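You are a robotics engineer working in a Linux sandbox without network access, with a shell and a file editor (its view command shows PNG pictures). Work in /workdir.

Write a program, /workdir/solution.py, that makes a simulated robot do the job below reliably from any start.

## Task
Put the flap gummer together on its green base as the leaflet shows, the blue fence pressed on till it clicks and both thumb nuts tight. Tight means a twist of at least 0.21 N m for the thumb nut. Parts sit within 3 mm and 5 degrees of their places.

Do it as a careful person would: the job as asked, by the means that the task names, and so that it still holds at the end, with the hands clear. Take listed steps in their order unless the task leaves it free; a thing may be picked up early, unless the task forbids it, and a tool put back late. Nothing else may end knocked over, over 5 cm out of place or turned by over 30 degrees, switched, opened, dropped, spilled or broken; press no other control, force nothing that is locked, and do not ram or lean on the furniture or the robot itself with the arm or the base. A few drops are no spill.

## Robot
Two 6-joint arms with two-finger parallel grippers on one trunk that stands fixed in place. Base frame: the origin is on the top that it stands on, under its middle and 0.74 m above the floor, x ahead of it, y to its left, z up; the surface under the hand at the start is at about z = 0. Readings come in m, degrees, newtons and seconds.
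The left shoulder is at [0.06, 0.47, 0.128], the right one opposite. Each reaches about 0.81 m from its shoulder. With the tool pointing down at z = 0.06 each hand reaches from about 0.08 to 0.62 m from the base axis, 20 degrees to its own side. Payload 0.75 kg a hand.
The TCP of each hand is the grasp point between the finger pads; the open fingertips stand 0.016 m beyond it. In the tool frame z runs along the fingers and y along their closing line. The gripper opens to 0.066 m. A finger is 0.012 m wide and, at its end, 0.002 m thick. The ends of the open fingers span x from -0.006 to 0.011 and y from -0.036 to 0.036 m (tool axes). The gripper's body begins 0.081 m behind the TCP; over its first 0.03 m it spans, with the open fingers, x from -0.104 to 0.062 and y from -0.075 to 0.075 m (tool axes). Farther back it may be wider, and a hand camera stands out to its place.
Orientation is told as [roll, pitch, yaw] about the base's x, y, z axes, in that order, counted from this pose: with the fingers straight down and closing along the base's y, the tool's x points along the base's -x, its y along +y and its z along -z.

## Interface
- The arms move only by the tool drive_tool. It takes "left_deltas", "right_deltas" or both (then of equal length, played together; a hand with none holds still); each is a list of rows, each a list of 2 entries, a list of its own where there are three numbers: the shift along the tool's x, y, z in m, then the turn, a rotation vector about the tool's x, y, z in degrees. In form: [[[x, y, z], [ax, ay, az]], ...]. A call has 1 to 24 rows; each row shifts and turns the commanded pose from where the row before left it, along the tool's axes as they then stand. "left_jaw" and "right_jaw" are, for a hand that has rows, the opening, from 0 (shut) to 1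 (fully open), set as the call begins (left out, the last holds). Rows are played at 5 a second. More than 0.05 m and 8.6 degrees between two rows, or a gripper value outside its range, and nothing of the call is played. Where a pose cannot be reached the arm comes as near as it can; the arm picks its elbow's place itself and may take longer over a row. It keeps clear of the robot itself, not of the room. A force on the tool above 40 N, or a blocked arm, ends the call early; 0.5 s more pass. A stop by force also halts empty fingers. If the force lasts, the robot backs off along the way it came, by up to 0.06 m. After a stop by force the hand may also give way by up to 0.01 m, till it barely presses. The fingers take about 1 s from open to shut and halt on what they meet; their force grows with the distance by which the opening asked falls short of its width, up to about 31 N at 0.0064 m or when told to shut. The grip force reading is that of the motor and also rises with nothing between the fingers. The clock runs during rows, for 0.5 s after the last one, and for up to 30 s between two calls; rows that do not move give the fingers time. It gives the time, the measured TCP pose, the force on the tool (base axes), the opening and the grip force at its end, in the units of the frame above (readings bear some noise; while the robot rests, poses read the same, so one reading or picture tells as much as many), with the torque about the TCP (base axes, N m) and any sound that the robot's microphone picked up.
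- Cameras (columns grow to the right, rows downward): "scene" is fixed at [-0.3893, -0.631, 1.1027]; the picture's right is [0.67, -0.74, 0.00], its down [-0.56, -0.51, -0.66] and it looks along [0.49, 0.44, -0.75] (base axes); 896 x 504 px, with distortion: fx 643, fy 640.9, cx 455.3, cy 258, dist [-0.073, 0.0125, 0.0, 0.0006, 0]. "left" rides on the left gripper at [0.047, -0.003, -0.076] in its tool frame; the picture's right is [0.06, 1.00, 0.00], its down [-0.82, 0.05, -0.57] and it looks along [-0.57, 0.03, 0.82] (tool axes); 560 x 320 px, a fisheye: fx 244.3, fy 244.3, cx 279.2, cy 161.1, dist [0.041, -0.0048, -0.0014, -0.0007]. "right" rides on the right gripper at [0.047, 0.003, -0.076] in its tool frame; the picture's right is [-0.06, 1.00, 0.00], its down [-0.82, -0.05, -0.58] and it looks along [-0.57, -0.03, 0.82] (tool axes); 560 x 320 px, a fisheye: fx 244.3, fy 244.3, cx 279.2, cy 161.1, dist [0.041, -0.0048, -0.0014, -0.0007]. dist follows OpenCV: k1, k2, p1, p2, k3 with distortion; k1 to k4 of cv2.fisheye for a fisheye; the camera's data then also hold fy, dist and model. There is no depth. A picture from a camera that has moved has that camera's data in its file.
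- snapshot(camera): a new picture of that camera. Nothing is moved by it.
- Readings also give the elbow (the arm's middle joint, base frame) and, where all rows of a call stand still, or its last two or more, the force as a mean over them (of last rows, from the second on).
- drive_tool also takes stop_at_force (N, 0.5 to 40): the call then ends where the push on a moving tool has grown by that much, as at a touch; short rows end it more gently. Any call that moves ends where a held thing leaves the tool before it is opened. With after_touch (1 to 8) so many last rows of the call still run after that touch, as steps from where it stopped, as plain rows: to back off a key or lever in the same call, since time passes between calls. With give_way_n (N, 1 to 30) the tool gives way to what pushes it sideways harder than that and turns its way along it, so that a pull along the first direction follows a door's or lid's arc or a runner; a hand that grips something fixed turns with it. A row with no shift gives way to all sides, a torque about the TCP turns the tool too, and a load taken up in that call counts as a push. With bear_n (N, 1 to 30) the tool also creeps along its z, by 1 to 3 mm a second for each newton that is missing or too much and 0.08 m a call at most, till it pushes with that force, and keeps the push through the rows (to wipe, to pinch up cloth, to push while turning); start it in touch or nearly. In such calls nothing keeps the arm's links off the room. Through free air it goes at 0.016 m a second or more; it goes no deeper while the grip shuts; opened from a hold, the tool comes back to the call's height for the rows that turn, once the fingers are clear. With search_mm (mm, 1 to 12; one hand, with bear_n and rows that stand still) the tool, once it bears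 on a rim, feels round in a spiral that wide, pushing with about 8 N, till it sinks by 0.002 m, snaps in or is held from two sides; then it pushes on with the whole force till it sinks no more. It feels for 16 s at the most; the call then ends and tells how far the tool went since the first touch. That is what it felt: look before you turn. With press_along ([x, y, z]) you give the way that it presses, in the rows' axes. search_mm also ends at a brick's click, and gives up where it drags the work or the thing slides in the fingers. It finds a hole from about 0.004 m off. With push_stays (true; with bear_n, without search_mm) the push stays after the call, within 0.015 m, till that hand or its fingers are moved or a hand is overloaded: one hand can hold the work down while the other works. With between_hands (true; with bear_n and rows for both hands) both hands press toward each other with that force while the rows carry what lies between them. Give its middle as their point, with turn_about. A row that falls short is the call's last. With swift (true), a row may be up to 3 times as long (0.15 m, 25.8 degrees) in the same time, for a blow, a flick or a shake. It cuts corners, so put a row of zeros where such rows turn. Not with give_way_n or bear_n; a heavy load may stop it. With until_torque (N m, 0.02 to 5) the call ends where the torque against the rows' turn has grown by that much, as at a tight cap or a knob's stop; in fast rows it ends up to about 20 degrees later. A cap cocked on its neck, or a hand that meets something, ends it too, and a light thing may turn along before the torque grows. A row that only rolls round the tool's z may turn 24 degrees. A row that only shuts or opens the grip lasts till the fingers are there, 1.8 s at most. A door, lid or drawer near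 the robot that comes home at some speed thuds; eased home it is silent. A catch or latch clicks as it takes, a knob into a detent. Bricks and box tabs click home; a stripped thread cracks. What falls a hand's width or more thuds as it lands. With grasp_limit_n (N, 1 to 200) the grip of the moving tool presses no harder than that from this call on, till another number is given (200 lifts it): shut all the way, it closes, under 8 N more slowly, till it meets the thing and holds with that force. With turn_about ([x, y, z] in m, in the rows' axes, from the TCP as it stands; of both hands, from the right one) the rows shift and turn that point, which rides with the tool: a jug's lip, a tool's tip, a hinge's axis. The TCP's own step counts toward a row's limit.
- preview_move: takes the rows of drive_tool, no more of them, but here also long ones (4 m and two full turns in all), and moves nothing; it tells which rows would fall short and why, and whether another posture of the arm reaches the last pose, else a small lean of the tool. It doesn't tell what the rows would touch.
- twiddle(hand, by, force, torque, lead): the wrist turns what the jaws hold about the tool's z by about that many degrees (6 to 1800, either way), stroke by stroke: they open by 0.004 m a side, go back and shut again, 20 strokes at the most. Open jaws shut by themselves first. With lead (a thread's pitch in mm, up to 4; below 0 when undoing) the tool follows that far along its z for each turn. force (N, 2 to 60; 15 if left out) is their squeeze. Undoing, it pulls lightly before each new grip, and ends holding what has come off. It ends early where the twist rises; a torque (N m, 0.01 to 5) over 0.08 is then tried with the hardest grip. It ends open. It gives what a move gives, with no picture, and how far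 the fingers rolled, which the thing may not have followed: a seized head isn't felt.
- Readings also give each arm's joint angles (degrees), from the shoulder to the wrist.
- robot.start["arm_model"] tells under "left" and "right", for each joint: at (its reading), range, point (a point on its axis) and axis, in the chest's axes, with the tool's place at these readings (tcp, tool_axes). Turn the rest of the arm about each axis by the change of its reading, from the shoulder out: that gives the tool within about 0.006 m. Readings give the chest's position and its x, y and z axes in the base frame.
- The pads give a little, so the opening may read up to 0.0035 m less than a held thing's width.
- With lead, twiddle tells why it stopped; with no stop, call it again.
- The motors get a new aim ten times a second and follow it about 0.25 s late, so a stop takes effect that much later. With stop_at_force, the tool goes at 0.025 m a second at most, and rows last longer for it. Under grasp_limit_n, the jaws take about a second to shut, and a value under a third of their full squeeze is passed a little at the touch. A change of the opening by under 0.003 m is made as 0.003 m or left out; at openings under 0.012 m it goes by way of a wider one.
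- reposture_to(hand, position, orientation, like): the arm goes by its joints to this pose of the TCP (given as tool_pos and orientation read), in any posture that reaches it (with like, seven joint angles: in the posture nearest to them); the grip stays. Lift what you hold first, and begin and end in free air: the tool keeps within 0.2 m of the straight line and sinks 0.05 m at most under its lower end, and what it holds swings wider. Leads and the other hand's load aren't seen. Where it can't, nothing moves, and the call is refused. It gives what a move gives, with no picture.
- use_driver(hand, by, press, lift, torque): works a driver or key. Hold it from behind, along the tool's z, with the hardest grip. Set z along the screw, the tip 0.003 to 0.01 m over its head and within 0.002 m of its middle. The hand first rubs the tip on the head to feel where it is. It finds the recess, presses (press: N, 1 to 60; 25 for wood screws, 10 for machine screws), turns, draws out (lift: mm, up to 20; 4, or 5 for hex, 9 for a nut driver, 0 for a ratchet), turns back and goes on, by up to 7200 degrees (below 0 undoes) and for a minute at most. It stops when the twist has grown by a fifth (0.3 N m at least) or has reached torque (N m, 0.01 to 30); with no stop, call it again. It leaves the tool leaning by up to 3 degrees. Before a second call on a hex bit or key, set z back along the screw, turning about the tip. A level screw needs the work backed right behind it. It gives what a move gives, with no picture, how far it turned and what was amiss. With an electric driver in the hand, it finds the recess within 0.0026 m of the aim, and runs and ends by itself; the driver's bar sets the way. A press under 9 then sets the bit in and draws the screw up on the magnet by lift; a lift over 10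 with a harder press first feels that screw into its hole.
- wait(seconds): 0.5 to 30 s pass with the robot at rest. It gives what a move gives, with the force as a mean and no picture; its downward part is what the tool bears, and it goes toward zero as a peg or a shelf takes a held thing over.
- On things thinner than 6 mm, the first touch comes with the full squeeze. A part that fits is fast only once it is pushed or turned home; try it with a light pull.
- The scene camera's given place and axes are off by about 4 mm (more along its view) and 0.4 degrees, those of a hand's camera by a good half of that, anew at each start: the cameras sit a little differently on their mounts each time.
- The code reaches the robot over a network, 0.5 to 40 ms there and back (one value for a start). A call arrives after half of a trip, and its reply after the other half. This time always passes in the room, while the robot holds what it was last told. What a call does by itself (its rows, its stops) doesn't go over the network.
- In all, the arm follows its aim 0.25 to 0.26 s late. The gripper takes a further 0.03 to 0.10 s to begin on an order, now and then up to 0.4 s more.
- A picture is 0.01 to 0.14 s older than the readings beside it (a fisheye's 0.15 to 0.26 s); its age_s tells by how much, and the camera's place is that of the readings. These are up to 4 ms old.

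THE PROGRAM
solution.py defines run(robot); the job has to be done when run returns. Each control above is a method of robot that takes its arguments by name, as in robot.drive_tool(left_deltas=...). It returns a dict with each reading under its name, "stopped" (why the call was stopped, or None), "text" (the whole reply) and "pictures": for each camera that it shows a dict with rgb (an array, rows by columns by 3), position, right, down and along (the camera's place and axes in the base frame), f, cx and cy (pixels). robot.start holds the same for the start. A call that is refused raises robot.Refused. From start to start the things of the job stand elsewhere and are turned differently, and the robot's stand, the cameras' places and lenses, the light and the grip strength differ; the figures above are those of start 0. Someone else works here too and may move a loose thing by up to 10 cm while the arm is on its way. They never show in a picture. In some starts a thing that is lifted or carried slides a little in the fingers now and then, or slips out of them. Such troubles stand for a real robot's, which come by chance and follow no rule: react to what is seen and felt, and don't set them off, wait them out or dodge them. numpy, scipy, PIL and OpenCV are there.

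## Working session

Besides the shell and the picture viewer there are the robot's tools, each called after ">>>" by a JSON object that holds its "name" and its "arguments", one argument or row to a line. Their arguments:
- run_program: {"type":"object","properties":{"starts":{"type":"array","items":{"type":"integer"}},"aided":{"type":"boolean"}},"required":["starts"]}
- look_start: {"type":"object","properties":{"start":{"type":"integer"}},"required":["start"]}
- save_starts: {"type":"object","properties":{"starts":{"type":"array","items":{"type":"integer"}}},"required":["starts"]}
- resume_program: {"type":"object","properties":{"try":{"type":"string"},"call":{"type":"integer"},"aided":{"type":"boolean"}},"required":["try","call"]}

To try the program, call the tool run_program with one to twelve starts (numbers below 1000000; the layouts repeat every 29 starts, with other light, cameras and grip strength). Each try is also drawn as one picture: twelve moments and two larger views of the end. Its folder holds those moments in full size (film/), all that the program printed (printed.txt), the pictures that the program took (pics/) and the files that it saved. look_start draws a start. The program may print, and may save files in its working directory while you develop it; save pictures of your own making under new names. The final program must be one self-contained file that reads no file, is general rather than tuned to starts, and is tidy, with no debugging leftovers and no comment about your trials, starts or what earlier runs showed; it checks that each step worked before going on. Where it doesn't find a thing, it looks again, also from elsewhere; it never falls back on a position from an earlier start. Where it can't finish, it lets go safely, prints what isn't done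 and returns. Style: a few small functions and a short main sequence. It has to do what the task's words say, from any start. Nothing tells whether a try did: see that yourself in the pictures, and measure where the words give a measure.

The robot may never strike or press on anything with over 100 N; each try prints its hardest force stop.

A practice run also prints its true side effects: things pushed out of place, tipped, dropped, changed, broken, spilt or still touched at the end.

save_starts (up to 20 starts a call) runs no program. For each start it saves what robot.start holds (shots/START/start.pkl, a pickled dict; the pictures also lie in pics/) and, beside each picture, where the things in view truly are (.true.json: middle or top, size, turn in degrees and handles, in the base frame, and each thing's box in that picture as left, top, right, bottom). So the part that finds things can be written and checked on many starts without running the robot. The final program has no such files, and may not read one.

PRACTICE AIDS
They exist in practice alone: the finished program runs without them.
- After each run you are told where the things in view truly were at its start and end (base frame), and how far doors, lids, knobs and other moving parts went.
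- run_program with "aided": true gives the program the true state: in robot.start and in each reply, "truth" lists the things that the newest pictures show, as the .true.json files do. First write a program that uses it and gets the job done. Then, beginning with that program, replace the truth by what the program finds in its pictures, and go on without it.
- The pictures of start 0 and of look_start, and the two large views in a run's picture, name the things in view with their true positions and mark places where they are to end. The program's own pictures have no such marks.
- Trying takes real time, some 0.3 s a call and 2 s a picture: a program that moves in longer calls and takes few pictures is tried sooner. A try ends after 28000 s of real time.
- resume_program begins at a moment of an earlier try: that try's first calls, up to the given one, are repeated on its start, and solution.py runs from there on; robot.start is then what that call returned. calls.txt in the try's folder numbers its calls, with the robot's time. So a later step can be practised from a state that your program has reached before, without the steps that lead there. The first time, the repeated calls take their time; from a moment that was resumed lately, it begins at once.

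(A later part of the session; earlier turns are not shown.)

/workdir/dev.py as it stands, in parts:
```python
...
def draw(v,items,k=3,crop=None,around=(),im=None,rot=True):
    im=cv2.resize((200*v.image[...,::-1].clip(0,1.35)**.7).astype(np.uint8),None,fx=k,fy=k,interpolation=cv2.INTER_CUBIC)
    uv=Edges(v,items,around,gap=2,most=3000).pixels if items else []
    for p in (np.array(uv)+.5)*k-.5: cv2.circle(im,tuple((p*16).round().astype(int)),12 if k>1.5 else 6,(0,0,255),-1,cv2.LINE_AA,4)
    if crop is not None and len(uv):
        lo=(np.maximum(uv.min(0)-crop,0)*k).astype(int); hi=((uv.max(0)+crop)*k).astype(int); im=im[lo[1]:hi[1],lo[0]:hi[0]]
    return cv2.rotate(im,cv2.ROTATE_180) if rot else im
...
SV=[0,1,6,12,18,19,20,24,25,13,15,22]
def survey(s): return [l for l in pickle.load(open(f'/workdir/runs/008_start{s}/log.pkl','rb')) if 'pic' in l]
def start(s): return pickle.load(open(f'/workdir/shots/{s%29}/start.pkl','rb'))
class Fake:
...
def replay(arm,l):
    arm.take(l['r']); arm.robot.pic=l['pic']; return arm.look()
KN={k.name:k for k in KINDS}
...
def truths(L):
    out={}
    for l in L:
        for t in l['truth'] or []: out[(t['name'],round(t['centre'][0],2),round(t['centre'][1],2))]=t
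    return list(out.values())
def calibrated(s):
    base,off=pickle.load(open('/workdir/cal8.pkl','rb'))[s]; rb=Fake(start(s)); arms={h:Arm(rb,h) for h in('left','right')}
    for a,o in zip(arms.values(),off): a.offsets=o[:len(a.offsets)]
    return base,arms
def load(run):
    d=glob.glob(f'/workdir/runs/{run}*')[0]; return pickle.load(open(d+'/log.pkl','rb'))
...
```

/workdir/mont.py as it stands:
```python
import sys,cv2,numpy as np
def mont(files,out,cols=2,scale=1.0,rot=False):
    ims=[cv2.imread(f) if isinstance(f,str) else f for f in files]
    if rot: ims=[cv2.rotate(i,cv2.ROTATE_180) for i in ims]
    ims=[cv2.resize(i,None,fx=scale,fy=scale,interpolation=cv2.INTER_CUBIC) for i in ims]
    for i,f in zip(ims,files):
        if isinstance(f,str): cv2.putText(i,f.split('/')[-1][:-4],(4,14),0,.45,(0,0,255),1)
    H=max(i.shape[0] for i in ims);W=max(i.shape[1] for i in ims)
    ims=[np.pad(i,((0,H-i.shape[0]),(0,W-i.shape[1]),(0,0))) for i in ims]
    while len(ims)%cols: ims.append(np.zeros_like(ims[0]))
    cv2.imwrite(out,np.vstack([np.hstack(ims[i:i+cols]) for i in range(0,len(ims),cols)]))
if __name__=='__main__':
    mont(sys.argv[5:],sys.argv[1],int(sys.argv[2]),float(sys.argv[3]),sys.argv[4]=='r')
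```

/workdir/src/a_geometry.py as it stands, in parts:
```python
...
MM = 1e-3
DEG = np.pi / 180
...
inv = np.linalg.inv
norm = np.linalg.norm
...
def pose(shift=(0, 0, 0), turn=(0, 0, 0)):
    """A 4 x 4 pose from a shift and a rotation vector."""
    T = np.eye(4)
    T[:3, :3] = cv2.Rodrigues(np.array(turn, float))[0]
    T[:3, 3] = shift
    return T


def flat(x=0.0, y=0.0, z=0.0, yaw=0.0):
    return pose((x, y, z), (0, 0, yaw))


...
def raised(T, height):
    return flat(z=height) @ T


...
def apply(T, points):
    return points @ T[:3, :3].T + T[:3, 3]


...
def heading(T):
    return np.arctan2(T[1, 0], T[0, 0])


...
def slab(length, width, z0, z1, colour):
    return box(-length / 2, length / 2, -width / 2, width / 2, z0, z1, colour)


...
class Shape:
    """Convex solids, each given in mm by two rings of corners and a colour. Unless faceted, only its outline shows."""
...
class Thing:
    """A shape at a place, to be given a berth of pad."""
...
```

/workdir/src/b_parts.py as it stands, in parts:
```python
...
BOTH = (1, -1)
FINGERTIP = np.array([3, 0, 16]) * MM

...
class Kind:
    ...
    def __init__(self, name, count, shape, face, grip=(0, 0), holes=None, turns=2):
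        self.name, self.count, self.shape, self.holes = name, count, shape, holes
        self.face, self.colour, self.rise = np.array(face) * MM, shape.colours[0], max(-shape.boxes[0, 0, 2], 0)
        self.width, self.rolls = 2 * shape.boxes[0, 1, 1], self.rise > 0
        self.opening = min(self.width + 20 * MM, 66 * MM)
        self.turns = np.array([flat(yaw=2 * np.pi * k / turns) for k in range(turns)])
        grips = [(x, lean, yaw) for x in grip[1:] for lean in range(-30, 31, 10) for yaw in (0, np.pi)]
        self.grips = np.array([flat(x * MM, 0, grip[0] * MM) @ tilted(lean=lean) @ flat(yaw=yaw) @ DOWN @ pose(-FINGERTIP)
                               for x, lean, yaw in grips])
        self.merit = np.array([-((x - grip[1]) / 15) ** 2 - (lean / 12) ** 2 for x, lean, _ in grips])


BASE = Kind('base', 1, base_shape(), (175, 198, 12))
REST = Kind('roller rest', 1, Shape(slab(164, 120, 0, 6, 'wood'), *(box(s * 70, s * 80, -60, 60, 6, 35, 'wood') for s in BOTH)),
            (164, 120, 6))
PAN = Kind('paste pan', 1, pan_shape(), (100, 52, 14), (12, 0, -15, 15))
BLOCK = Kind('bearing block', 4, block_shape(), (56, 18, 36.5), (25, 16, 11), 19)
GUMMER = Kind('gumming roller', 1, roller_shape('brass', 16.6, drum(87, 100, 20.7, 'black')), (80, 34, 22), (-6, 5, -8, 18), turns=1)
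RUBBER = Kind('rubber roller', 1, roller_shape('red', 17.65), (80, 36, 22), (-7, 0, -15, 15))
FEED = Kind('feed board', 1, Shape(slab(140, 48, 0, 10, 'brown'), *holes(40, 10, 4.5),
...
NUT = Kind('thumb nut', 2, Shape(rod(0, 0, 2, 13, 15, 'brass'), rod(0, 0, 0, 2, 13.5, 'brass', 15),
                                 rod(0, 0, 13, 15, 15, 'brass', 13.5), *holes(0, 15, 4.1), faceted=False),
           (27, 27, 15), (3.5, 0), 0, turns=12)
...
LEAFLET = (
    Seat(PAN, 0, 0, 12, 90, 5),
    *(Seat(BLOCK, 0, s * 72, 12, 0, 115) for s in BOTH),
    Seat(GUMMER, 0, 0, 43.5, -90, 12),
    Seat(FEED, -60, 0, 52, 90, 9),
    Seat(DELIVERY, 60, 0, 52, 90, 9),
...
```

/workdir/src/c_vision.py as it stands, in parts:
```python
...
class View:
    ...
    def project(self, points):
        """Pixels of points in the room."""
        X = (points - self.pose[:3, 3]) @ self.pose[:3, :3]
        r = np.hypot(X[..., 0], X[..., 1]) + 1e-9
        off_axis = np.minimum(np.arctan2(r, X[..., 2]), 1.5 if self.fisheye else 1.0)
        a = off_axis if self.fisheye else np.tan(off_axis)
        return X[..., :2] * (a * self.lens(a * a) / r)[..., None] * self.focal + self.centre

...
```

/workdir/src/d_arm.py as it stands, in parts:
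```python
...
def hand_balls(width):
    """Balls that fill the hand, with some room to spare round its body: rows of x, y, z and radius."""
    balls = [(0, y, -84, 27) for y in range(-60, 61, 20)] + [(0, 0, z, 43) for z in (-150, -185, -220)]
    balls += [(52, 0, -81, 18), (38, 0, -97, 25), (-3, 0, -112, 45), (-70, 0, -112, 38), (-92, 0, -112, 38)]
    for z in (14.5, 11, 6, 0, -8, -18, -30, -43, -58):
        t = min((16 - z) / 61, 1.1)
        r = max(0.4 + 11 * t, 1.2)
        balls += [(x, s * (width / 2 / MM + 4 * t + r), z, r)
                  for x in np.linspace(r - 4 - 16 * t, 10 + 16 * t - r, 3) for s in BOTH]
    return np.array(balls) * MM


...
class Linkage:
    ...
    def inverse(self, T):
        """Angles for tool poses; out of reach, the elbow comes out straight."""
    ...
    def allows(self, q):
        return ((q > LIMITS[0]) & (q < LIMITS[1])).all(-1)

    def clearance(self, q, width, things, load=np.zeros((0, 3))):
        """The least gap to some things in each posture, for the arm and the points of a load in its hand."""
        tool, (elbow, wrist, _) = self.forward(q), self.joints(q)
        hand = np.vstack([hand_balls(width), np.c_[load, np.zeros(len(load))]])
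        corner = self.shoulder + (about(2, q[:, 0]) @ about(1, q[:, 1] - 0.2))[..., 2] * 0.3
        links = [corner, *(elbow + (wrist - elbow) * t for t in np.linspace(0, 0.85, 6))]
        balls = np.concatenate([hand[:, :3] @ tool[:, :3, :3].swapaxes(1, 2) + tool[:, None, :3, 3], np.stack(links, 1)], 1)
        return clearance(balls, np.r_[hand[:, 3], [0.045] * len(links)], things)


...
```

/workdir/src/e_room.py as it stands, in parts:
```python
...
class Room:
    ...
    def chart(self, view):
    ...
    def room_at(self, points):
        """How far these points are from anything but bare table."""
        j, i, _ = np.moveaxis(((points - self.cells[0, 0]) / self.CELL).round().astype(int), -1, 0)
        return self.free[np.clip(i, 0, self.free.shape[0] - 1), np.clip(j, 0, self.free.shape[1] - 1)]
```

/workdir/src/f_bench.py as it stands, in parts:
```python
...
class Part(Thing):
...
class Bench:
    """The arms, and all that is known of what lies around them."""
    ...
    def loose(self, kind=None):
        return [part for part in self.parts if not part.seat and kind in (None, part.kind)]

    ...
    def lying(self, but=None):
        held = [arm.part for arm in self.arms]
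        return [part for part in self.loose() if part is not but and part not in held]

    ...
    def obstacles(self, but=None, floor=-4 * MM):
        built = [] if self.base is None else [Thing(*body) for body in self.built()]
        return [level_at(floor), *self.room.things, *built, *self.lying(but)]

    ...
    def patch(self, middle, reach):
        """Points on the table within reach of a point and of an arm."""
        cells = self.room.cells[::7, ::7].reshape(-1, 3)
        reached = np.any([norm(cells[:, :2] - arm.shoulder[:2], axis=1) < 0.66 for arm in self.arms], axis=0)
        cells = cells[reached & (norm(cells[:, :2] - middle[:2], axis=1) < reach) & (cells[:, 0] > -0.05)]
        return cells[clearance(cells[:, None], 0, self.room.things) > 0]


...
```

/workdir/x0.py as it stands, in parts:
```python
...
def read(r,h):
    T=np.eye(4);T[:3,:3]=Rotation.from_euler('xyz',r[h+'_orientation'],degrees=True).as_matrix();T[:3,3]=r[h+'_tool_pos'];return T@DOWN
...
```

View /workdir/v/a.png

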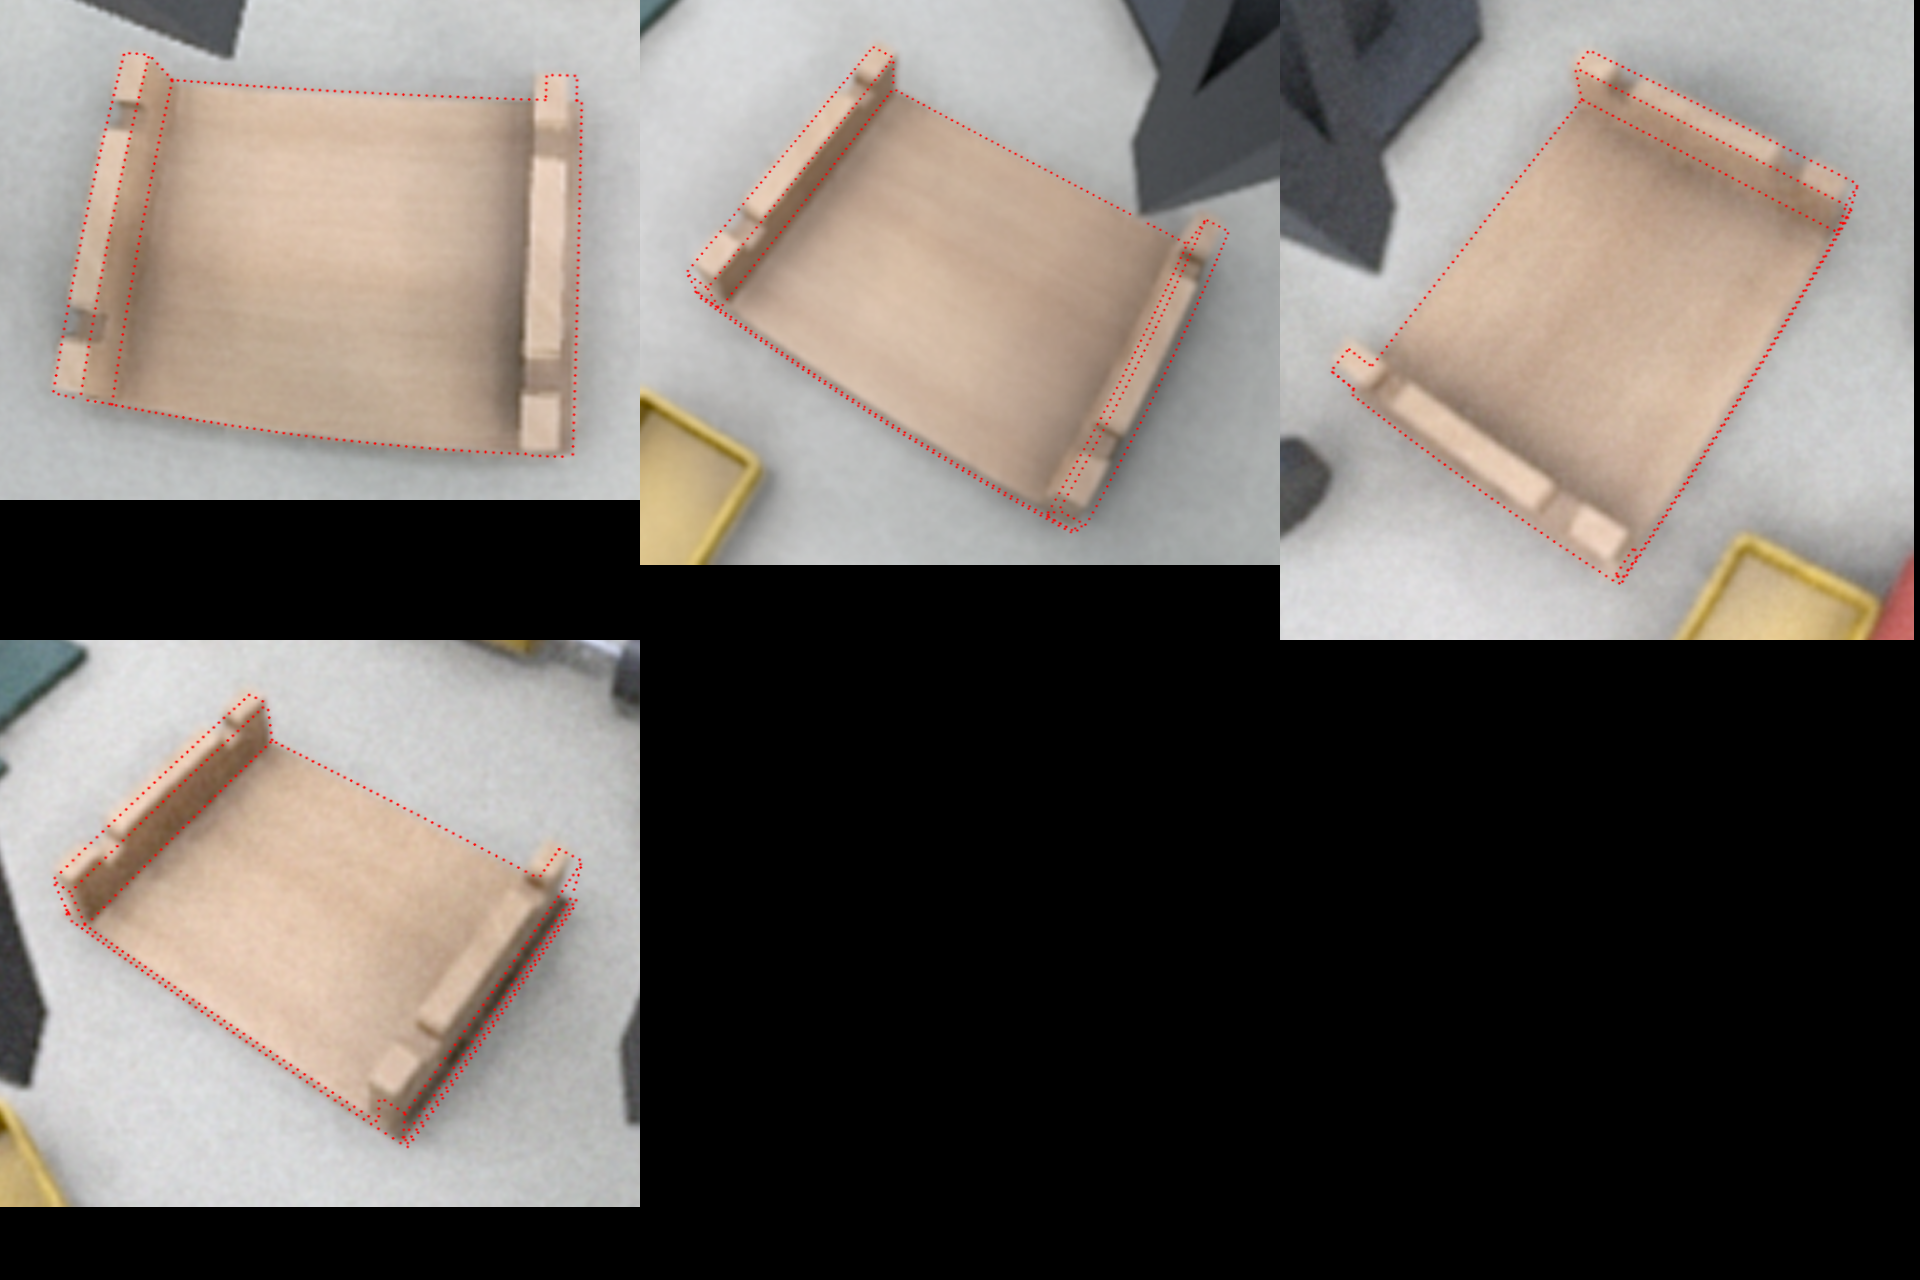

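```bash
cd /workdir && sed -i "s/box(s \* 70, s \* 80, -60, 60, 6, 35, 'wood')/box(s * 67, s * 77, -60, 60, 6, 34, 'wood')/" src/b_parts.py && cat > src/g_plan.py <<'EOF'


# ---------------------------------------------------------------- planning

LIFT = 0.06


def ease(arm, kind, tools, rise, opening, things):
    """How easily the arm holds each of some poses and goes straight up from it: 0 at best, -inf if it cannot."""
    heights = np.linspace(0, rise, int(rise / 0.035) + 2)
    q = arm.inverse(np.stack([raised(tools, height) for height in heights], -3))
    able = arm.allows(q).all(-1) & (np.ptp(q[..., 5], axis=-1) < 1)
    q = q[able]
    gap = arm.clearance(q.reshape(-1, 6), opening, things, most=5 * MM).reshape(len(q), len(heights)).min(1)
    stretch = np.maximum(45 - q[..., 2].min(1) / DEG, 0) / 12 + np.maximum(abs(q[:, 0, 5]) / DEG - 150, 0) / 15
    score = np.full(able.shape, -np.inf)
    score[able] = np.where(gap > 0, -(3.5 - gap / MM * 0.7) ** 2 - stretch ** 2, -np.inf)
    return score


def picking(arm, kind, poses, things, grips=slice(None)):
    """Ease of picking a part up from each pose, with each turn of its symmetry and each grip."""
    tools = poses[:, None, None] @ kind.turns[:, None] @ kind.grips[grips]
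    return ease(arm, kind, tools, LIFT, kind.opening, things)


def putting(arm, kind, poses, rise, things, grips=slice(None)):
    """Ease of putting a part down at each pose with each grip."""
    return ease(arm, kind, poses[:, None] @ kind.grips[grips], rise, kind.width + 8 * MM, things)


class Move:
    """Which arm carries a part, by which turn and grip, and to where: a seat, or else a pose on the table."""

    def __init__(self, score, arm, part, turn, grip, goal, seat=None):
        self.score, self.arm, self.part, self.goal, self.seat = score, arm, part, goal, seat
        self.turn, self.grip = part.kind.turns[turn], part.kind.grips[grip]


def free_spots(bench, kind, things):
    """Poses at which a part can lie on bare table, and how roomy each is."""
    cells = bench.patch(bench.base[:3, 3], 0.5)
    cells = cells[bench.room.room_at(cells) > 0.02]
    at = bench.random.choice(cells, 1200) + bench.random.uniform(-0.018, 0.018, (1200, 3)) * [1, 1, 0]
    poses = np.array([flat(x, y, kind.rise, bench.random.uniform(-np.pi, np.pi)) for x, y, _ in at])
    dots = kind.shape.dots[::2] @ poses[:, :3, :3].swapaxes(1, 2) + poses[:, None, :3, 3]
    gap = np.minimum(bench.room.room_at(dots).min(1), clearance(dots, 0, things[1:]) - 5 * MM)
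    return poses[gap > 0.01], -((0.03 - gap[gap > 0.01].clip(max=0.03)) / 0.012) ** 2


def plan(bench, part, seat, things, direct=True):
    """The best next move of a part toward its seat: straight there, or by way of a free spot on the table."""
    kind, moves, first, last = part.kind, [], {}, {}
    seats = bench.base @ seat.pose @ (kind.turns if kind is NUT else kind.turns[:1])
    for arm in bench.arms:
        picks, puts = picking(arm, kind, part.pose[None], things)[0], putting(arm, kind, seats, seat.hover, things)
        puts = puts + np.where((kind is NUT) & (kind.merit < 0), -np.inf, 0)
        first[arm], last[arm] = picks, puts.max(0) + kind.merit
        grip = (picks.max(0) + last[arm]).argmax()
        move = Move(picks[:, grip].max() + last[arm][grip], arm, part, picks[:, grip].argmax(), grip, seats[puts[:, grip].argmax()], seat)
        moves += [move] * direct
    best = max(moves, key=lambda move: move.score, default=None)
    if best and best.score > max(scores.max() for scores in last.values()) - 5:
        return best
    spots, onward = free_spots(bench, kind, things)
    ahead = []
    for arm, scores in last.items():
        grips = np.argsort(-scores)[:3 if kind is not NUT else 1]
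        if scores.max() > -np.inf:
            ahead.append((picking(arm, kind, spots, [things[0], *bench.room.things], grips).max(1) + scores[grips]).max(1))
    onward = onward + np.max(ahead, axis=0)
    for arm, picks in first.items():
        scores = picks.max(0) + kind.merit
        grips = np.argsort(-scores)[:4]
        if scores.max() > -np.inf:
            totals = putting(arm, kind, spots, LIFT, things, grips) + scores[grips] + onward[:, None]
            totals -= 3 + 2 * norm(spots[:, :2, 3] - bench.base[:2, 3], axis=1)[:, None]
            at, grip = np.unravel_index(totals.argmax(), totals.shape)
            moves.append(Move(totals.max(), arm, part, picks[:, grips[grip]].argmax(), grips[grip], spots[at]))
    return max(moves, key=lambda move: move.score, default=None)
EOF
python3 - <<'EOF'
p='/workdir/src/d_arm.py'; s=open(p).read()
s=s.replace("def clearance(self, q, width, things, load=np.zeros((0, 3))):","def clearance(self, q, width, things, load=np.zeros((0, 3)), most=0.04):").replace("[0.045] * len(links)], things)","[0.045] * len(links)], things, most)")
open(p,'w').write(s)
EOF
cat > t.py <<'EOF'
from dev import *
B=pickle.load(open('found.pkl','rb'))
def desc(m):
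    if m is None or m.score==-np.inf: return 'NONE'
    g=m.grip@pose(FINGERTIP); return f"{m.arm.side[0]} {m.score:.1f} x{g[0,3]/MM:.0f} lean{np.arcsin(g[0,2])/DEG:.0f} {'' if m.seat else m.goal[:2,3]}"
for s in SV:
    base,arms=calibrated(s); b=Bench(Fake(start(s))); b.arms=list(arms.values()); b.base=base; L=survey(s)
    for l in L: b.room.chart(replay(arms[l['h']],l))
    b.parts=[Part(KN[n],T) for n,T in B[s]]; print('start',s,base[:2,3]); t=time.time()
    for seat in LEAFLET:
        out=[]
        if not b.loose(seat.kind): continue
        for _ in range(3):
            ms=[m for m in (plan(b,p,seat,b.obstacles(p)) for p in b.loose(seat.kind)) if m]
            m=max(ms,key=lambda m:m.score,default=None); out.append(desc(m))
            if out[-1]=='NONE': b.loose(seat.kind)[0].seat=seat; break
            m.part.pose=m.goal
            if m.seat: m.part.seat=seat; break
        print('  ',seat.kind.name[:9],' -> '.join(out),end=';')
    print('\n',round(time.time()-t))
EOF
python3 t.py
```

```text
start 0 [ 0.309 -0.001]
   paste pan l -10.0 x-15 lean-10 ;   bearing b l -4.4 x11 lean20 ;   bearing b r -2.9 x11 lean20 ;   gumming r l -2.6 x-8 lean0 ;   feed boar l -0.1 x0 lean0 ;   paper fen r -2.7 x0 lean0 ;   bearing b l 0.0 x16 lean0 ;   bearing b r 0.0 x16 lean0 ;   rubber ro l -0.7 x0 lean-10 ;   bearing c r -5.0 x14 lean0 [ 0.172 -0.004] -> l -2.9 x14 lean-10 ;   bearing c r -1.8 x14 lean-10 ;   tie bar l -2.5 x0 lean-10 ;   thumb nut r -3.3 x0 lean0 [0.162 0.039] -> l 0.0 x0 lean0 ;   thumb nut r 0.0 x0 lean0 ;
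 7
start 1 [0.268 0.098]
   paste pan l -15.1 x-15 lean10 [0.064 0.116] -> l -10.0 x-15 lean-10 ;   bearing b l -2.9 x11 lean20 ;   bearing b r -3.4 x11 lean20 ;   gumming r l -1.3 x5 lean0 ;   feed boar l -2.9 x0 lean0 ;   delivery  l 0.0 x0 lean0 ;   paper fen r -3.5 x0 lean0 [0.12  0.063] -> l -0.2 x0 lean0 ;   bearing b l -3.3 x16 lean-10 ;   bearing b r -2.9 x11 lean10 ;   rubber ro l 0.0 x0 lean0 ;   bearing c l -2.5 x14 lean-10 ;   bearing c l -6.0 x14 lean-20 ;   tie bar l 0.0 x0 lean0 ;   thumb nut r -3.3 x0 lean0 [0.131 0.065] -> l 0.0 x0 lean0 ;   thumb nut l -3.6 x0 lean0 ;
 4
start 6 [0.314 0.053]
   paste pan l -10.0 x-15 lean-10 ;   bearing b l -2.9 x11 lean20 ;   bearing b r -2.9 x11 lean20 ;   gumming r l -1.3 x5 lean0 ;   feed boar l 0.0 x0 lean0 ;   delivery  l -3.7 x15 lean0 ;   paper fen r -3.5 x0 lean0 [0.169 0.061] -> l -0.2 x0 lean0 ;   bearing b l 0.0 x16 lean0 ;   bearing b l -5.0 x16 lean-10 [0.169 0.084] -> r -1.0 x11 lean10 ;   rubber ro l 0.0 x0 lean0 ;   bearing c r -5.0 x14 lean0 [0.181 0.027] -> l -2.0 x14 lean-10 ;   bearing c r -4.4 x14 lean0 ;   tie bar l 0.0 x0 lean0 ;   thumb nut r -3.3 x0 lean0 [0.172 0.029] -> l 0.0 x0 lean0 ;   thumb nut l -6.4 x0 lean-10 [0.165 0.048] -> r -0.7 x0 lean0 ;
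 9
start 12 [ 0.265 -0.002]
   paste pan l -10.0 x-15 lean-10 ;   bearing b r -6.2 x16 lean0 [0.122 0.006] -> l -2.9 x11 lean20 ;   bearing b r -2.9 x11 lean20 ;   gumming r l -1.5 x5 lean0 ;   feed boar l 0.0 x0 lean0 ;   delivery  l -0.1 x0 lean0 ;   paper fen r -0.9 x0 lean0 ;   bearing b r -3.3 x16 lean0 [ 0.122 -0.034] -> l 0.0 x16 lean0 ;   bearing b r -0.7 x16 lean10 ;   rubber ro l -0.0 x0 lean0 ;   bearing c l -4.0 x7 lean0 ;   bearing c r -1.8 x14 lean-10 ;   tie bar l -0.7 x0 lean0 ;   thumb nut r -3.3 x0 lean0 [ 0.12  -0.017] -> l 0.0 x0 lean0 ;   thumb nut r -6.1 x0 lean-20 [ 0.105 -0.053] -> r 0.0 x0 lean0 ;
 10
start 18 [ 0.252 -0.003]
   paste pan l -10.0 x-15 lean-10 ;   bearing b l -2.9 x11 lean20 ;   bearing b r -2.9 x11 lean20 ;   gumming r l -1.4 x5 lean0 ;   feed boar l -0.7 x0 lean-10 ;   delivery  l -0.1 x0 lean0 ;   paper fen r -0.5 x0 lean0 ;   bearing b r -3.5 x16 lean0 [ 0.087 -0.081] -> l -0.1 x16 lean0 ;   bearing b r 0.0 x16 lean0 ;   rubber ro l -0.0 x0 lean0 ;   bearing c r -5.1 x14 lean0 [ 0.098 -0.08 ] -> l -1.8 x14 lean-10 ;   bearing c r -1.8 x14 lean-10 ;   tie bar l -0.4 x0 lean0 ;   thumb nut l 0.0 x0 lean0 ;   thumb nut r 0.0 x0 lean0 ;
 7
start 19 [0.319 0.052]Traceback (most recent call last):
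  File "/workdir/t.py", line 14, in <module>
    ms=[m for m in (plan(b,p,seat,b.obstacles(p)) for p in b.loose(seat.kind)) if m]
                   ^^^^^^^^^^^^^^^^^^^^^^^^^^^^^^^^^^^^^^^^^^^^^^^^^^^^^^^^^^^
  File "/workdir/t.py", line 14, in <genexpr>
    ms=[m for m in (plan(b,p,seat,b.obstacles(p)) for p in b.loose(seat.kind)) if m]
                    ~~~~^^^^^^^^^^^^^^^^^^^^^^^^^
  File "/workdir/src/g_plan.py", line 71, in plan
    onward = onward + np.max(ahead, axis=0)
                      ~~~~~~^^^^^^^^^^^^^^^
    return _wrapreduction(a, np.maximum, 'max', axis, None, out,
                          keepdims=keepdims, initial=initial, where=where)
    return ufunc.reduce(obj, axis, dtype, out, **passkwargs)
           ~~~~~~~~~~~~^^^^^^^^^^^^^^^^^^^^^^^^^^^^^^^^^^^^^
ValueError: zero-size array to reduction operation maximum which has no identity
```

```bash
cd /workdir && python3 - <<'EOF'
p='/workdir/src/d_arm.py'; s=open(p).read()
i=s.index("    balls = [(0, y, -84, 27)"); j=s.index("    for z in (14.5")
s=s[:i]+'''    balls = [(x, y, -84, 19) for x in (-7, 7) for y in np.linspace(-63, 63, 8)]
    balls += [(x, y, -101, 18) for x in (-68, -83, -98) for y in (-11, 11)]
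    balls += [(52, 0, -82, 15), (40, 0, -98, 22), (-5, 0, -114, 42), (-85, 0, -122, 36), *((0, 0, z, 42) for z in (-150, -185, -220))]
'''+s[j:]
open(p,'w').write(s)
p='/workdir/src/b_parts.py'; s=open(p).read()
s=s.replace("for lean in range(-30, 31, 10)","for lean in LEANS").replace("FINGERTIP =","LEANS = (-30, -21, -13, -6, 0, 6, 13, 21, 30)\nFINGERTIP =")
s=s.replace("(12, 0, -15, 15))","(13, 0, -10, 10, -20, 20))")
open(p,'w').write(s)
p='/workdir/src/g_plan.py'; s=open(p).read()
s=s.replace("    ahead = []\n","    ahead = [np.full(len(spots), -100)]\n")
s=s.replace("    return max(moves, key=lambda move: move.score, default=None)\n","""    return max(moves, key=lambda move: move.score, default=NO_MOVE)


def lying_on(bench, thing):
    \"\"\"The loose parts that lie on a thing, or over it.\"\"\"
    length, width, _ = (thing.shape.high - thing.shape.low) / MM
    middle = (thing.shape.high + thing.shape.low) / 2 * [1, 1, 0]
    above = Thing(Shape(slab(length, width, 0, 150, 'white')), thing.pose @ pose(middle))
    return [part for part in bench.lying(thing) if part.kind is not REST and part.middle[2] > thing.pose[2, 3] + 5 * MM
            and clearance(apply(part.pose, part.shape.dots)[None], 2 * MM, [above])[0] < 0]


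def set_aside(bench, part):
    \"\"\"The best move that takes a part out of the way, or else what lies on it.\"\"\"
    part = [*lying_on(bench, part), part][0]
    return plan(bench, part, next(seat for seat in LEAFLET if seat.kind is part.kind), bench.obstacles(part), direct=False)


def next_move(bench, seat):
    \"\"\"What to carry next so as to fill a seat: a part for it, or one that is in the way.\"\"\"
    for part in lying_on(bench, Thing(BASE.shape, bench.base)):
        return set_aside(bench, part)
    best = max((plan(bench, part, seat, bench.obstacles(part)) for part in bench.lying() if part.kind is seat.kind),
               key=lambda move: move.score)
    part = best.part or bench.loose(seat.kind)[0]
    for other in lying_on(bench, part):
        return set_aside(bench, other)
    if best.score < -15:
        for other in sorted(bench.lying(part), key=lambda other: norm(other.middle - part.middle))[:3]:
            things = [thing for thing in bench.obstacles(part) if thing is not other]
            if other.kind is not REST and plan(bench, part, seat, things).score > best.score + 5:
                return max(set_aside(bench, other), best, key=lambda move: move.score + 100 * (move.part is other))
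    return best
""")
s=s.replace("""    def __init__(self, score, arm, part, turn, grip, goal, seat=None):
        self.score, self.arm, self.part, self.goal, self.seat = score, arm, part, goal, seat
        self.turn, self.grip = part.kind.turns[turn], part.kind.grips[grip]
""","""    def __init__(self, score, arm=None, part=None, turn=None, grip=None, goal=None, seat=None):
        self.score, self.arm, self.part, self.turn, self.grip, self.goal, self.seat = score, arm, part, turn, grip, goal, seat


NO_MOVE = Move(-np.inf)
""")
s=s.replace("""        move = Move(picks[:, grip].max() + last[arm][grip], arm, part, picks[:, grip].argmax(), grip, seats[puts[:, grip].argmax()], seat)
        moves += [move] * direct
    best = max(moves, key=lambda move: move.score, default=None)
    if best and best.score""","""        moves += direct * [Move(picks[:, grip].max() + last[arm][grip], arm, part, kind.turns[picks[:, grip].argmax()],
                                kind.grips[grip], seats[puts[:, grip].argmax()], seat)]
    best = max(moves, key=lambda move: move.score)
    if best.score""")
s=s.replace("kind, moves, first, last = part.kind, [], {}, {}","kind, moves, first, last = part.kind, [NO_MOVE], {}, {}").replace(", default=NO_MOVE)",")")
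s=s.replace("moves.append(Move(totals.max(), arm, part, picks[:, grips[grip]].argmax(), grips[grip], spots[at]))","moves.append(Move(totals.max(), arm, part, kind.turns[picks[:, grips[grip]].argmax()], kind.grips[grips[grip]], spots[at]))")
open(p,'w').write(s)
EOF
cat > t.py <<'EOF'
from dev import *
B=pickle.load(open('found.pkl','rb'))
def desc(m):
    if m is None or m.score==-np.inf: return 'NONE'
    g=m.grip@pose(FINGERTIP); return f"{m.part.kind.name[:3]} {m.arm.side[0]} {m.score:.1f} x{g[0,3]/MM:.0f}/{np.arcsin(g[0,2])/DEG:.0f}{'' if m.seat else m.goal[:2,3].round(2)}"
for s in SV:
    base,arms=calibrated(s); b=Bench(Fake(start(s))); b.arms=list(arms.values()); b.base=base; L=survey(s)
    for l in L: b.room.chart(replay(arms[l['h']],l))
    b.parts=[Part(KN[n],T) for n,T in B[s]]; print('start',s,base[:2,3]); t=time.time()
    for seat in LEAFLET:
        out=[]
        if not b.loose(seat.kind): continue
        for _ in range(4):
            m=next_move(b,seat); out.append(desc(m))
            if out[-1]=='NONE': b.loose(seat.kind)[0].seat=seat; break
            m.part.pose=m.goal
            if m.seat: m.part.seat=seat; break
        print(' -> '.join(out),end='; ')
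    print(round(time.time()-t))
EOF
python3 t.py
```

```text
start 0 [ 0.309 -0.001]
pas l -1.1 x-10/-6; bea l -1.4 x11/13; bea r -1.3 x11/13; gum l -2.3 x-8/0; fee l -0.1 x0/0; pap r -2.4 x0/6; bea l -2.3 x16/-13; bea r 0.0 x16/0; rub l -0.3 x0/-6; bea r -5.1 x14/0[ 0.17 -0.  ] -> bea l -2.1 x14/-6; bea r -1.8 x14/-13; tie l -1.1 x0/-6; thu r -3.3 x0/0[0.16 0.03] -> thu l 0.0 x0/0; thu r 0.0 x0/0; 9
start 1 [0.268 0.098]
pas l -2.6 x-20/-6; bea l -1.3 x11/13; bea r -2.6 x11/13; gum l -0.7 x5/0; fee l -2.9 x0/0; del l 0.0 x0/0; pap r -3.5 x0/0[0.12 0.05] -> pap l -0.2 x0/0; bea r -3.3 x16/0[0.12 0.06] -> bea l 0.0 x16/0; bea r -2.6 x11/13; rub l 0.0 x0/0; bea l -2.1 x14/-13; bea l -5.7 x14/-21; tie l 0.0 x0/0; thu r -3.3 x0/0[0.12 0.05] -> thu l 0.0 x0/0; thu l -3.6 x0/0; 6
start 6 [0.314 0.053]
pas l -1.1 x-10/-6; bea l -1.3 x11/13; bea r -1.3 x11/13; gum l -0.7 x5/0; fee l 0.0 x0/0; rub l -3.6 x0/0[0.4  0.36] -> del l 0.0 x0/0; pap r -3.5 x0/0[0.17 0.06] -> pap l -0.2 x0/0; bea l 0.0 x16/0; bea r -4.9 x16/0; rub l 0.0 x0/0; bea r -5.1 x14/0[0.18 0.04] -> bea l -1.8 x14/-13; bea r -4.0 x14/-6; tie l 0.0 x0/0; thu r -3.3 x0/0[0.16 0.03] -> thu l 0.0 x0/0; thu l -5.7 x0/13[0.17 0.06] -> thu r -0.7 x0/0; 10
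start 12 [ 0.265 -0.002]
pas l -1.1 x-10/-6; bea r -4.6 x16/0[0.12 0.01] -> bea l -1.3 x11/13; bea r -1.3 x11/13; gum l -0.9 x5/0; fee l 0.0 x0/0; del l -0.1 x0/0; pap r -0.9 x0/0; bea r -3.3 x16/0[0.12 0.  ] -> bea l 0.0 x16/0; bea r 0.0 x16/0; rub l -0.0 x0/0; bea l -4.0 x7/0; bea r -1.8 x14/-13; tie l -0.3 x0/-6; thu r -3.3 x0/0[ 0.12 -0.02] -> thu l 0.0 x0/0; thu r -6.4 x0/21[0.11 0.03] -> thu r 0.0 x0/0; 14
start 18 [ 0.252 -0.003]
rub l -3.6 x0/0[0.03 0.17] -> pas l -1.1 x-10/-6; bea l -3.1 x16/21; bea r -1.3 x11/13; gum l -0.8 x5/0; fee l 0.0 x0/0; del l -0.1 x0/0; pap r -0.5 x0/0; bea r -3.6 x16/0[ 0.09 -0.06] -> bea l 0.0 x16/0; bea r 0.0 x16/0; rub l -0.0 x0/0; bea r -5.2 x14/0[ 0.1  -0.08] -> bea l -1.8 x14/-13; bea r -1.8 x14/-13; tie l -0.3 x0/-6; thu l 0.0 x0/0; thu r 0.0 x0/0; 8
start 19 [0.319 0.052]
NONE; NONE; NONE; NONE; NONE; NONE; NONE; NONE; NONE; NONE; bea r -5.1 x14/0[ 0.18 -0.03] -> bea l -1.8 x14/-13; bea r -4.0 x14/0; tie l 0.0 x0/0; thu r -3.3 x0/0[ 0.18 -0.06] -> thu l 0.0 x0/0; thu r -2.4 x0/0; 11
start 20 [ 0.268 -0.005]
rub r -4.7 x-15/6[ 0.05 -0.11] -> pas l -1.1 x-10/-6; bea l -1.3 x11/13; bea r -1.3 x11/13; gum l -10.9 x5/30[0.04 0.12] -> gum l -1.0 x5/0; fee l 0.0 x0/0; del l -0.2 x0/-6; pap r -0.7 x0/0; bea r -3.4 x16/0[0.11 0.08] -> bea l 0.0 x16/0; bea r -0.1 x16/0; rub r -0.0 x0/0; bea r -5.2 x14/0[0.11 0.05] -> bea l -1.8 x14/-13; bea r -2.1 x14/-6; tie l -0.3 x0/-6; thu r -3.3 x0/0[0.11 0.07] -> thu l 0.0 x0/0; thu r 0.0 x0/0; 9
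start 24 [0.319 0.053]
NONE; NONE; NONE; NONE; NONE; NONE; NONE; NONE; NONE; NONE; bea l -2.2 x14/-13; bea r -4.0 x14/0; tie l 0.0 x0/0; thu r -3.4 x0/0[ 0.15 -0.05] -> thu l 0.0 x0/0; thu r -4.6 x0/0; 7
start 25 [0.306 0.052]
pas l -1.1 x-10/-6; bea l -1.8 x11/13; bea r -1.3 x11/13; gum l -0.7 x5/0; fee l -0.2 x0/0; del l 0.0 x0/0; pap r -3.6 x0/0[ 0.16 -0.03] -> pap l -0.2 x0/0; bea l 0.0 x16/0; bea l -6.5 x11/21; rub l -2.3 x0/-13; bea l -1.8 x14/-13; bea r -3.5 x14/-6; tie l 0.0 x0/0; thu l 0.0 x0/0; thu r -0.4 x0/0; 6
start 13 [0.318 0.053]
NONE; NONE; NONE; NONE; NONE; NONE; NONE; NONE; NONE; NONE; bea r -5.1 x14/0[ 0.18 -0.  ] -> bea l -1.8 x14/-13; bea r -4.0 x14/0; tie l 0.0 x0/0; thu r -3.3 x0/0[0.17 0.01] -> thu l 0.0 x0/0; thu r -7.2 x0/-13[0.18 0.02] -> thu r -0.9 x0/0; 10
start 15 [0.309 0.101]
rub l -4.4 x-15/0[ 0.16 -0.05] -> pas l -1.1 x10/6; bea l -1.3 x11/13; bea l -1.3 x11/13; gum l -0.7 x5/0; fee l 0.0 x0/0; del l -2.2 x-15/13; pap r -7.3 x0/-13[0.17 0.04] -> pap l -0.2 x0/0; bea r -3.9 x16/0[0.17 0.03] -> bea l 0.0 x16/0; bea r -5.0 x11/21; rub l 0.0 x0/0; bea l -1.9 x14/-13; bea r -6.0 x14/0[0.17 0.01] -> bea l -2.9 x14/-6; tie l 0.0 x0/0; thu r -3.4 x0/0[0.17 0.02] -> thu l 0.0 x0/0; thu r -3.6 x0/0[ 0.16 -0.  ] -> thu l -0.1 x0/0; 11
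start 22 [0.311 0.146]
NONE; bea l -1.3 x11/13; bea l -1.3 x11/13; gum l -0.7 x5/0; fee l 0.0 x0/0; del l -0.2 x0/0; pap r -3.6 x0/0[0.17 0.05] -> pap l -0.2 x0/0; bea r -3.4 x16/0[0.17 0.04] -> bea l 0.0 x16/0; bea l -4.5 x16/-21; rub l 0.0 x0/0; bea l -2.9 x14/-6; bea l -6.5 x14/-21; tie l 0.0 x0/0; thu l 0.0 x0/0; thu r -3.3 x0/0[0.17 0.06] -> thu l 0.0 x0/0; 8
```

```bash
cd /workdir && cat > t.py <<'EOF'
from dev import *
B=pickle.load(open('found.pkl','rb')); ims=[]
for s in (19,24,13,22):
    base,arms=calibrated(s); b=Bench(Fake(start(s))); b.arms=list(arms.values()); b.base=base; L=survey(s); V=[replay(arms[l['h']],l) for l in L]
    for v in V: b.room.chart(v)
    b.parts=[Part(KN[n],T) for n,T in B[s]]; p=b.loose(RUBBER)[0]
    print(s,(inv(base)@p.pose)[:3,3],heading(p.pose)/DEG,np.arcsin(p.pose[2,0])/DEG,[t for t in truths(L) if t['name']=='rubber roller'])
    a=b.arms[0]; q=a.inverse(p.pose@RUBBER.grips[8:10]); print(q/DEG)
    for t in b.obstacles(p):
        g=a.clearance(q,RUBBER.opening,[t])
        if g.min()<.005: print('   ',getattr(t,'kind',None) and t.kind.name,t.pose[:3,3],g/MM)
    V.sort(key=lambda v:norm(v.project(p.middle)-[280,110])/200+norm(v.pose[:3,3]-p.middle)*5)
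    for v in V[:2]:
        im=draw(v,[(RUBBER.shape,p.pose)],k=4,crop=45); ims.append(cv2.resize(im,None,fx=480/max(im.shape),fy=480/max(im.shape)))
mont(ims,'v/a.png',cols=4,scale=1)
EOF
python3 t.py
```

```text
19 [ 0.04  -0.001  0.032] 10.140789160946905 -4.434602582275488 [{'name': 'rubber roller', 'centre': [0.352, 0.051, 0.03], 'size': [0.166, 0.036, 0.036], 'yaw': -173.0, 'tilt': 0, 'foot_top_z': [0.012, 0.048]}]
[[-52.571  50.173  56.168  -4.066  75.73  -61.638]
 [-53.157  49.56   57.187  -4.095  75.285 117.814]]
    None [0.319 0.052 0.   ] [ -7.923 -11.162]
24 [ 0.076 -0.016  0.033] 151.74675896928733 3.3155641119660557 [{'name': 'rubber roller', 'centre': [0.387, 0.033, 0.03], 'size': [0.166, 0.036, 0.036], 'yaw': -27.0, 'tilt': 0, 'foot_top_z': [0.012, 0.048]}]
[[-51.984  58.465  40.528  -1.341  84.044 156.444]
 [-51.738  60.096  37.519  -1.325  85.427 -23.344]]
    None [0.319 0.053 0.   ] [-6.712 -6.712]
13 [0.1   0.133 0.018] 104.10605012722694 0.35730884400508023 [{'name': 'rubber roller', 'centre': [0.412, 0.183, 0.018], 'size': [0.166, 0.036, 0.036], 'yaw': -77.0, 'tilt': 53, 'foot_top_z': [-0.007, 0.043]}]
[[ -38.315   38.546   79.414    0.246   62.324 -142.536]
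 [ -38.771   39.356   78.025    0.242   62.904   37.012]]
    tie bar [0.454 0.194 0.002] [-0.811 -0.811]
22 [0.129 0.22  0.019] 92.10675979511086 -1.4102403375943984 [{'name': 'rubber roller', 'centre': [0.44, 0.37, 0.018], 'size': [0.166, 0.036, 0.036], 'yaw': -88.0, 'tilt': 127, 'foot_top_z': [-0.007, 0.043]}]
[[ -14.036   27.795   96.855   -1.654   54.969 -105.198]
 [ -14.88    28.045   96.427   -1.644   55.128   73.948]]
    paste pan [ 0.394  0.337 -0.004] [-5.649 -5.649]
```

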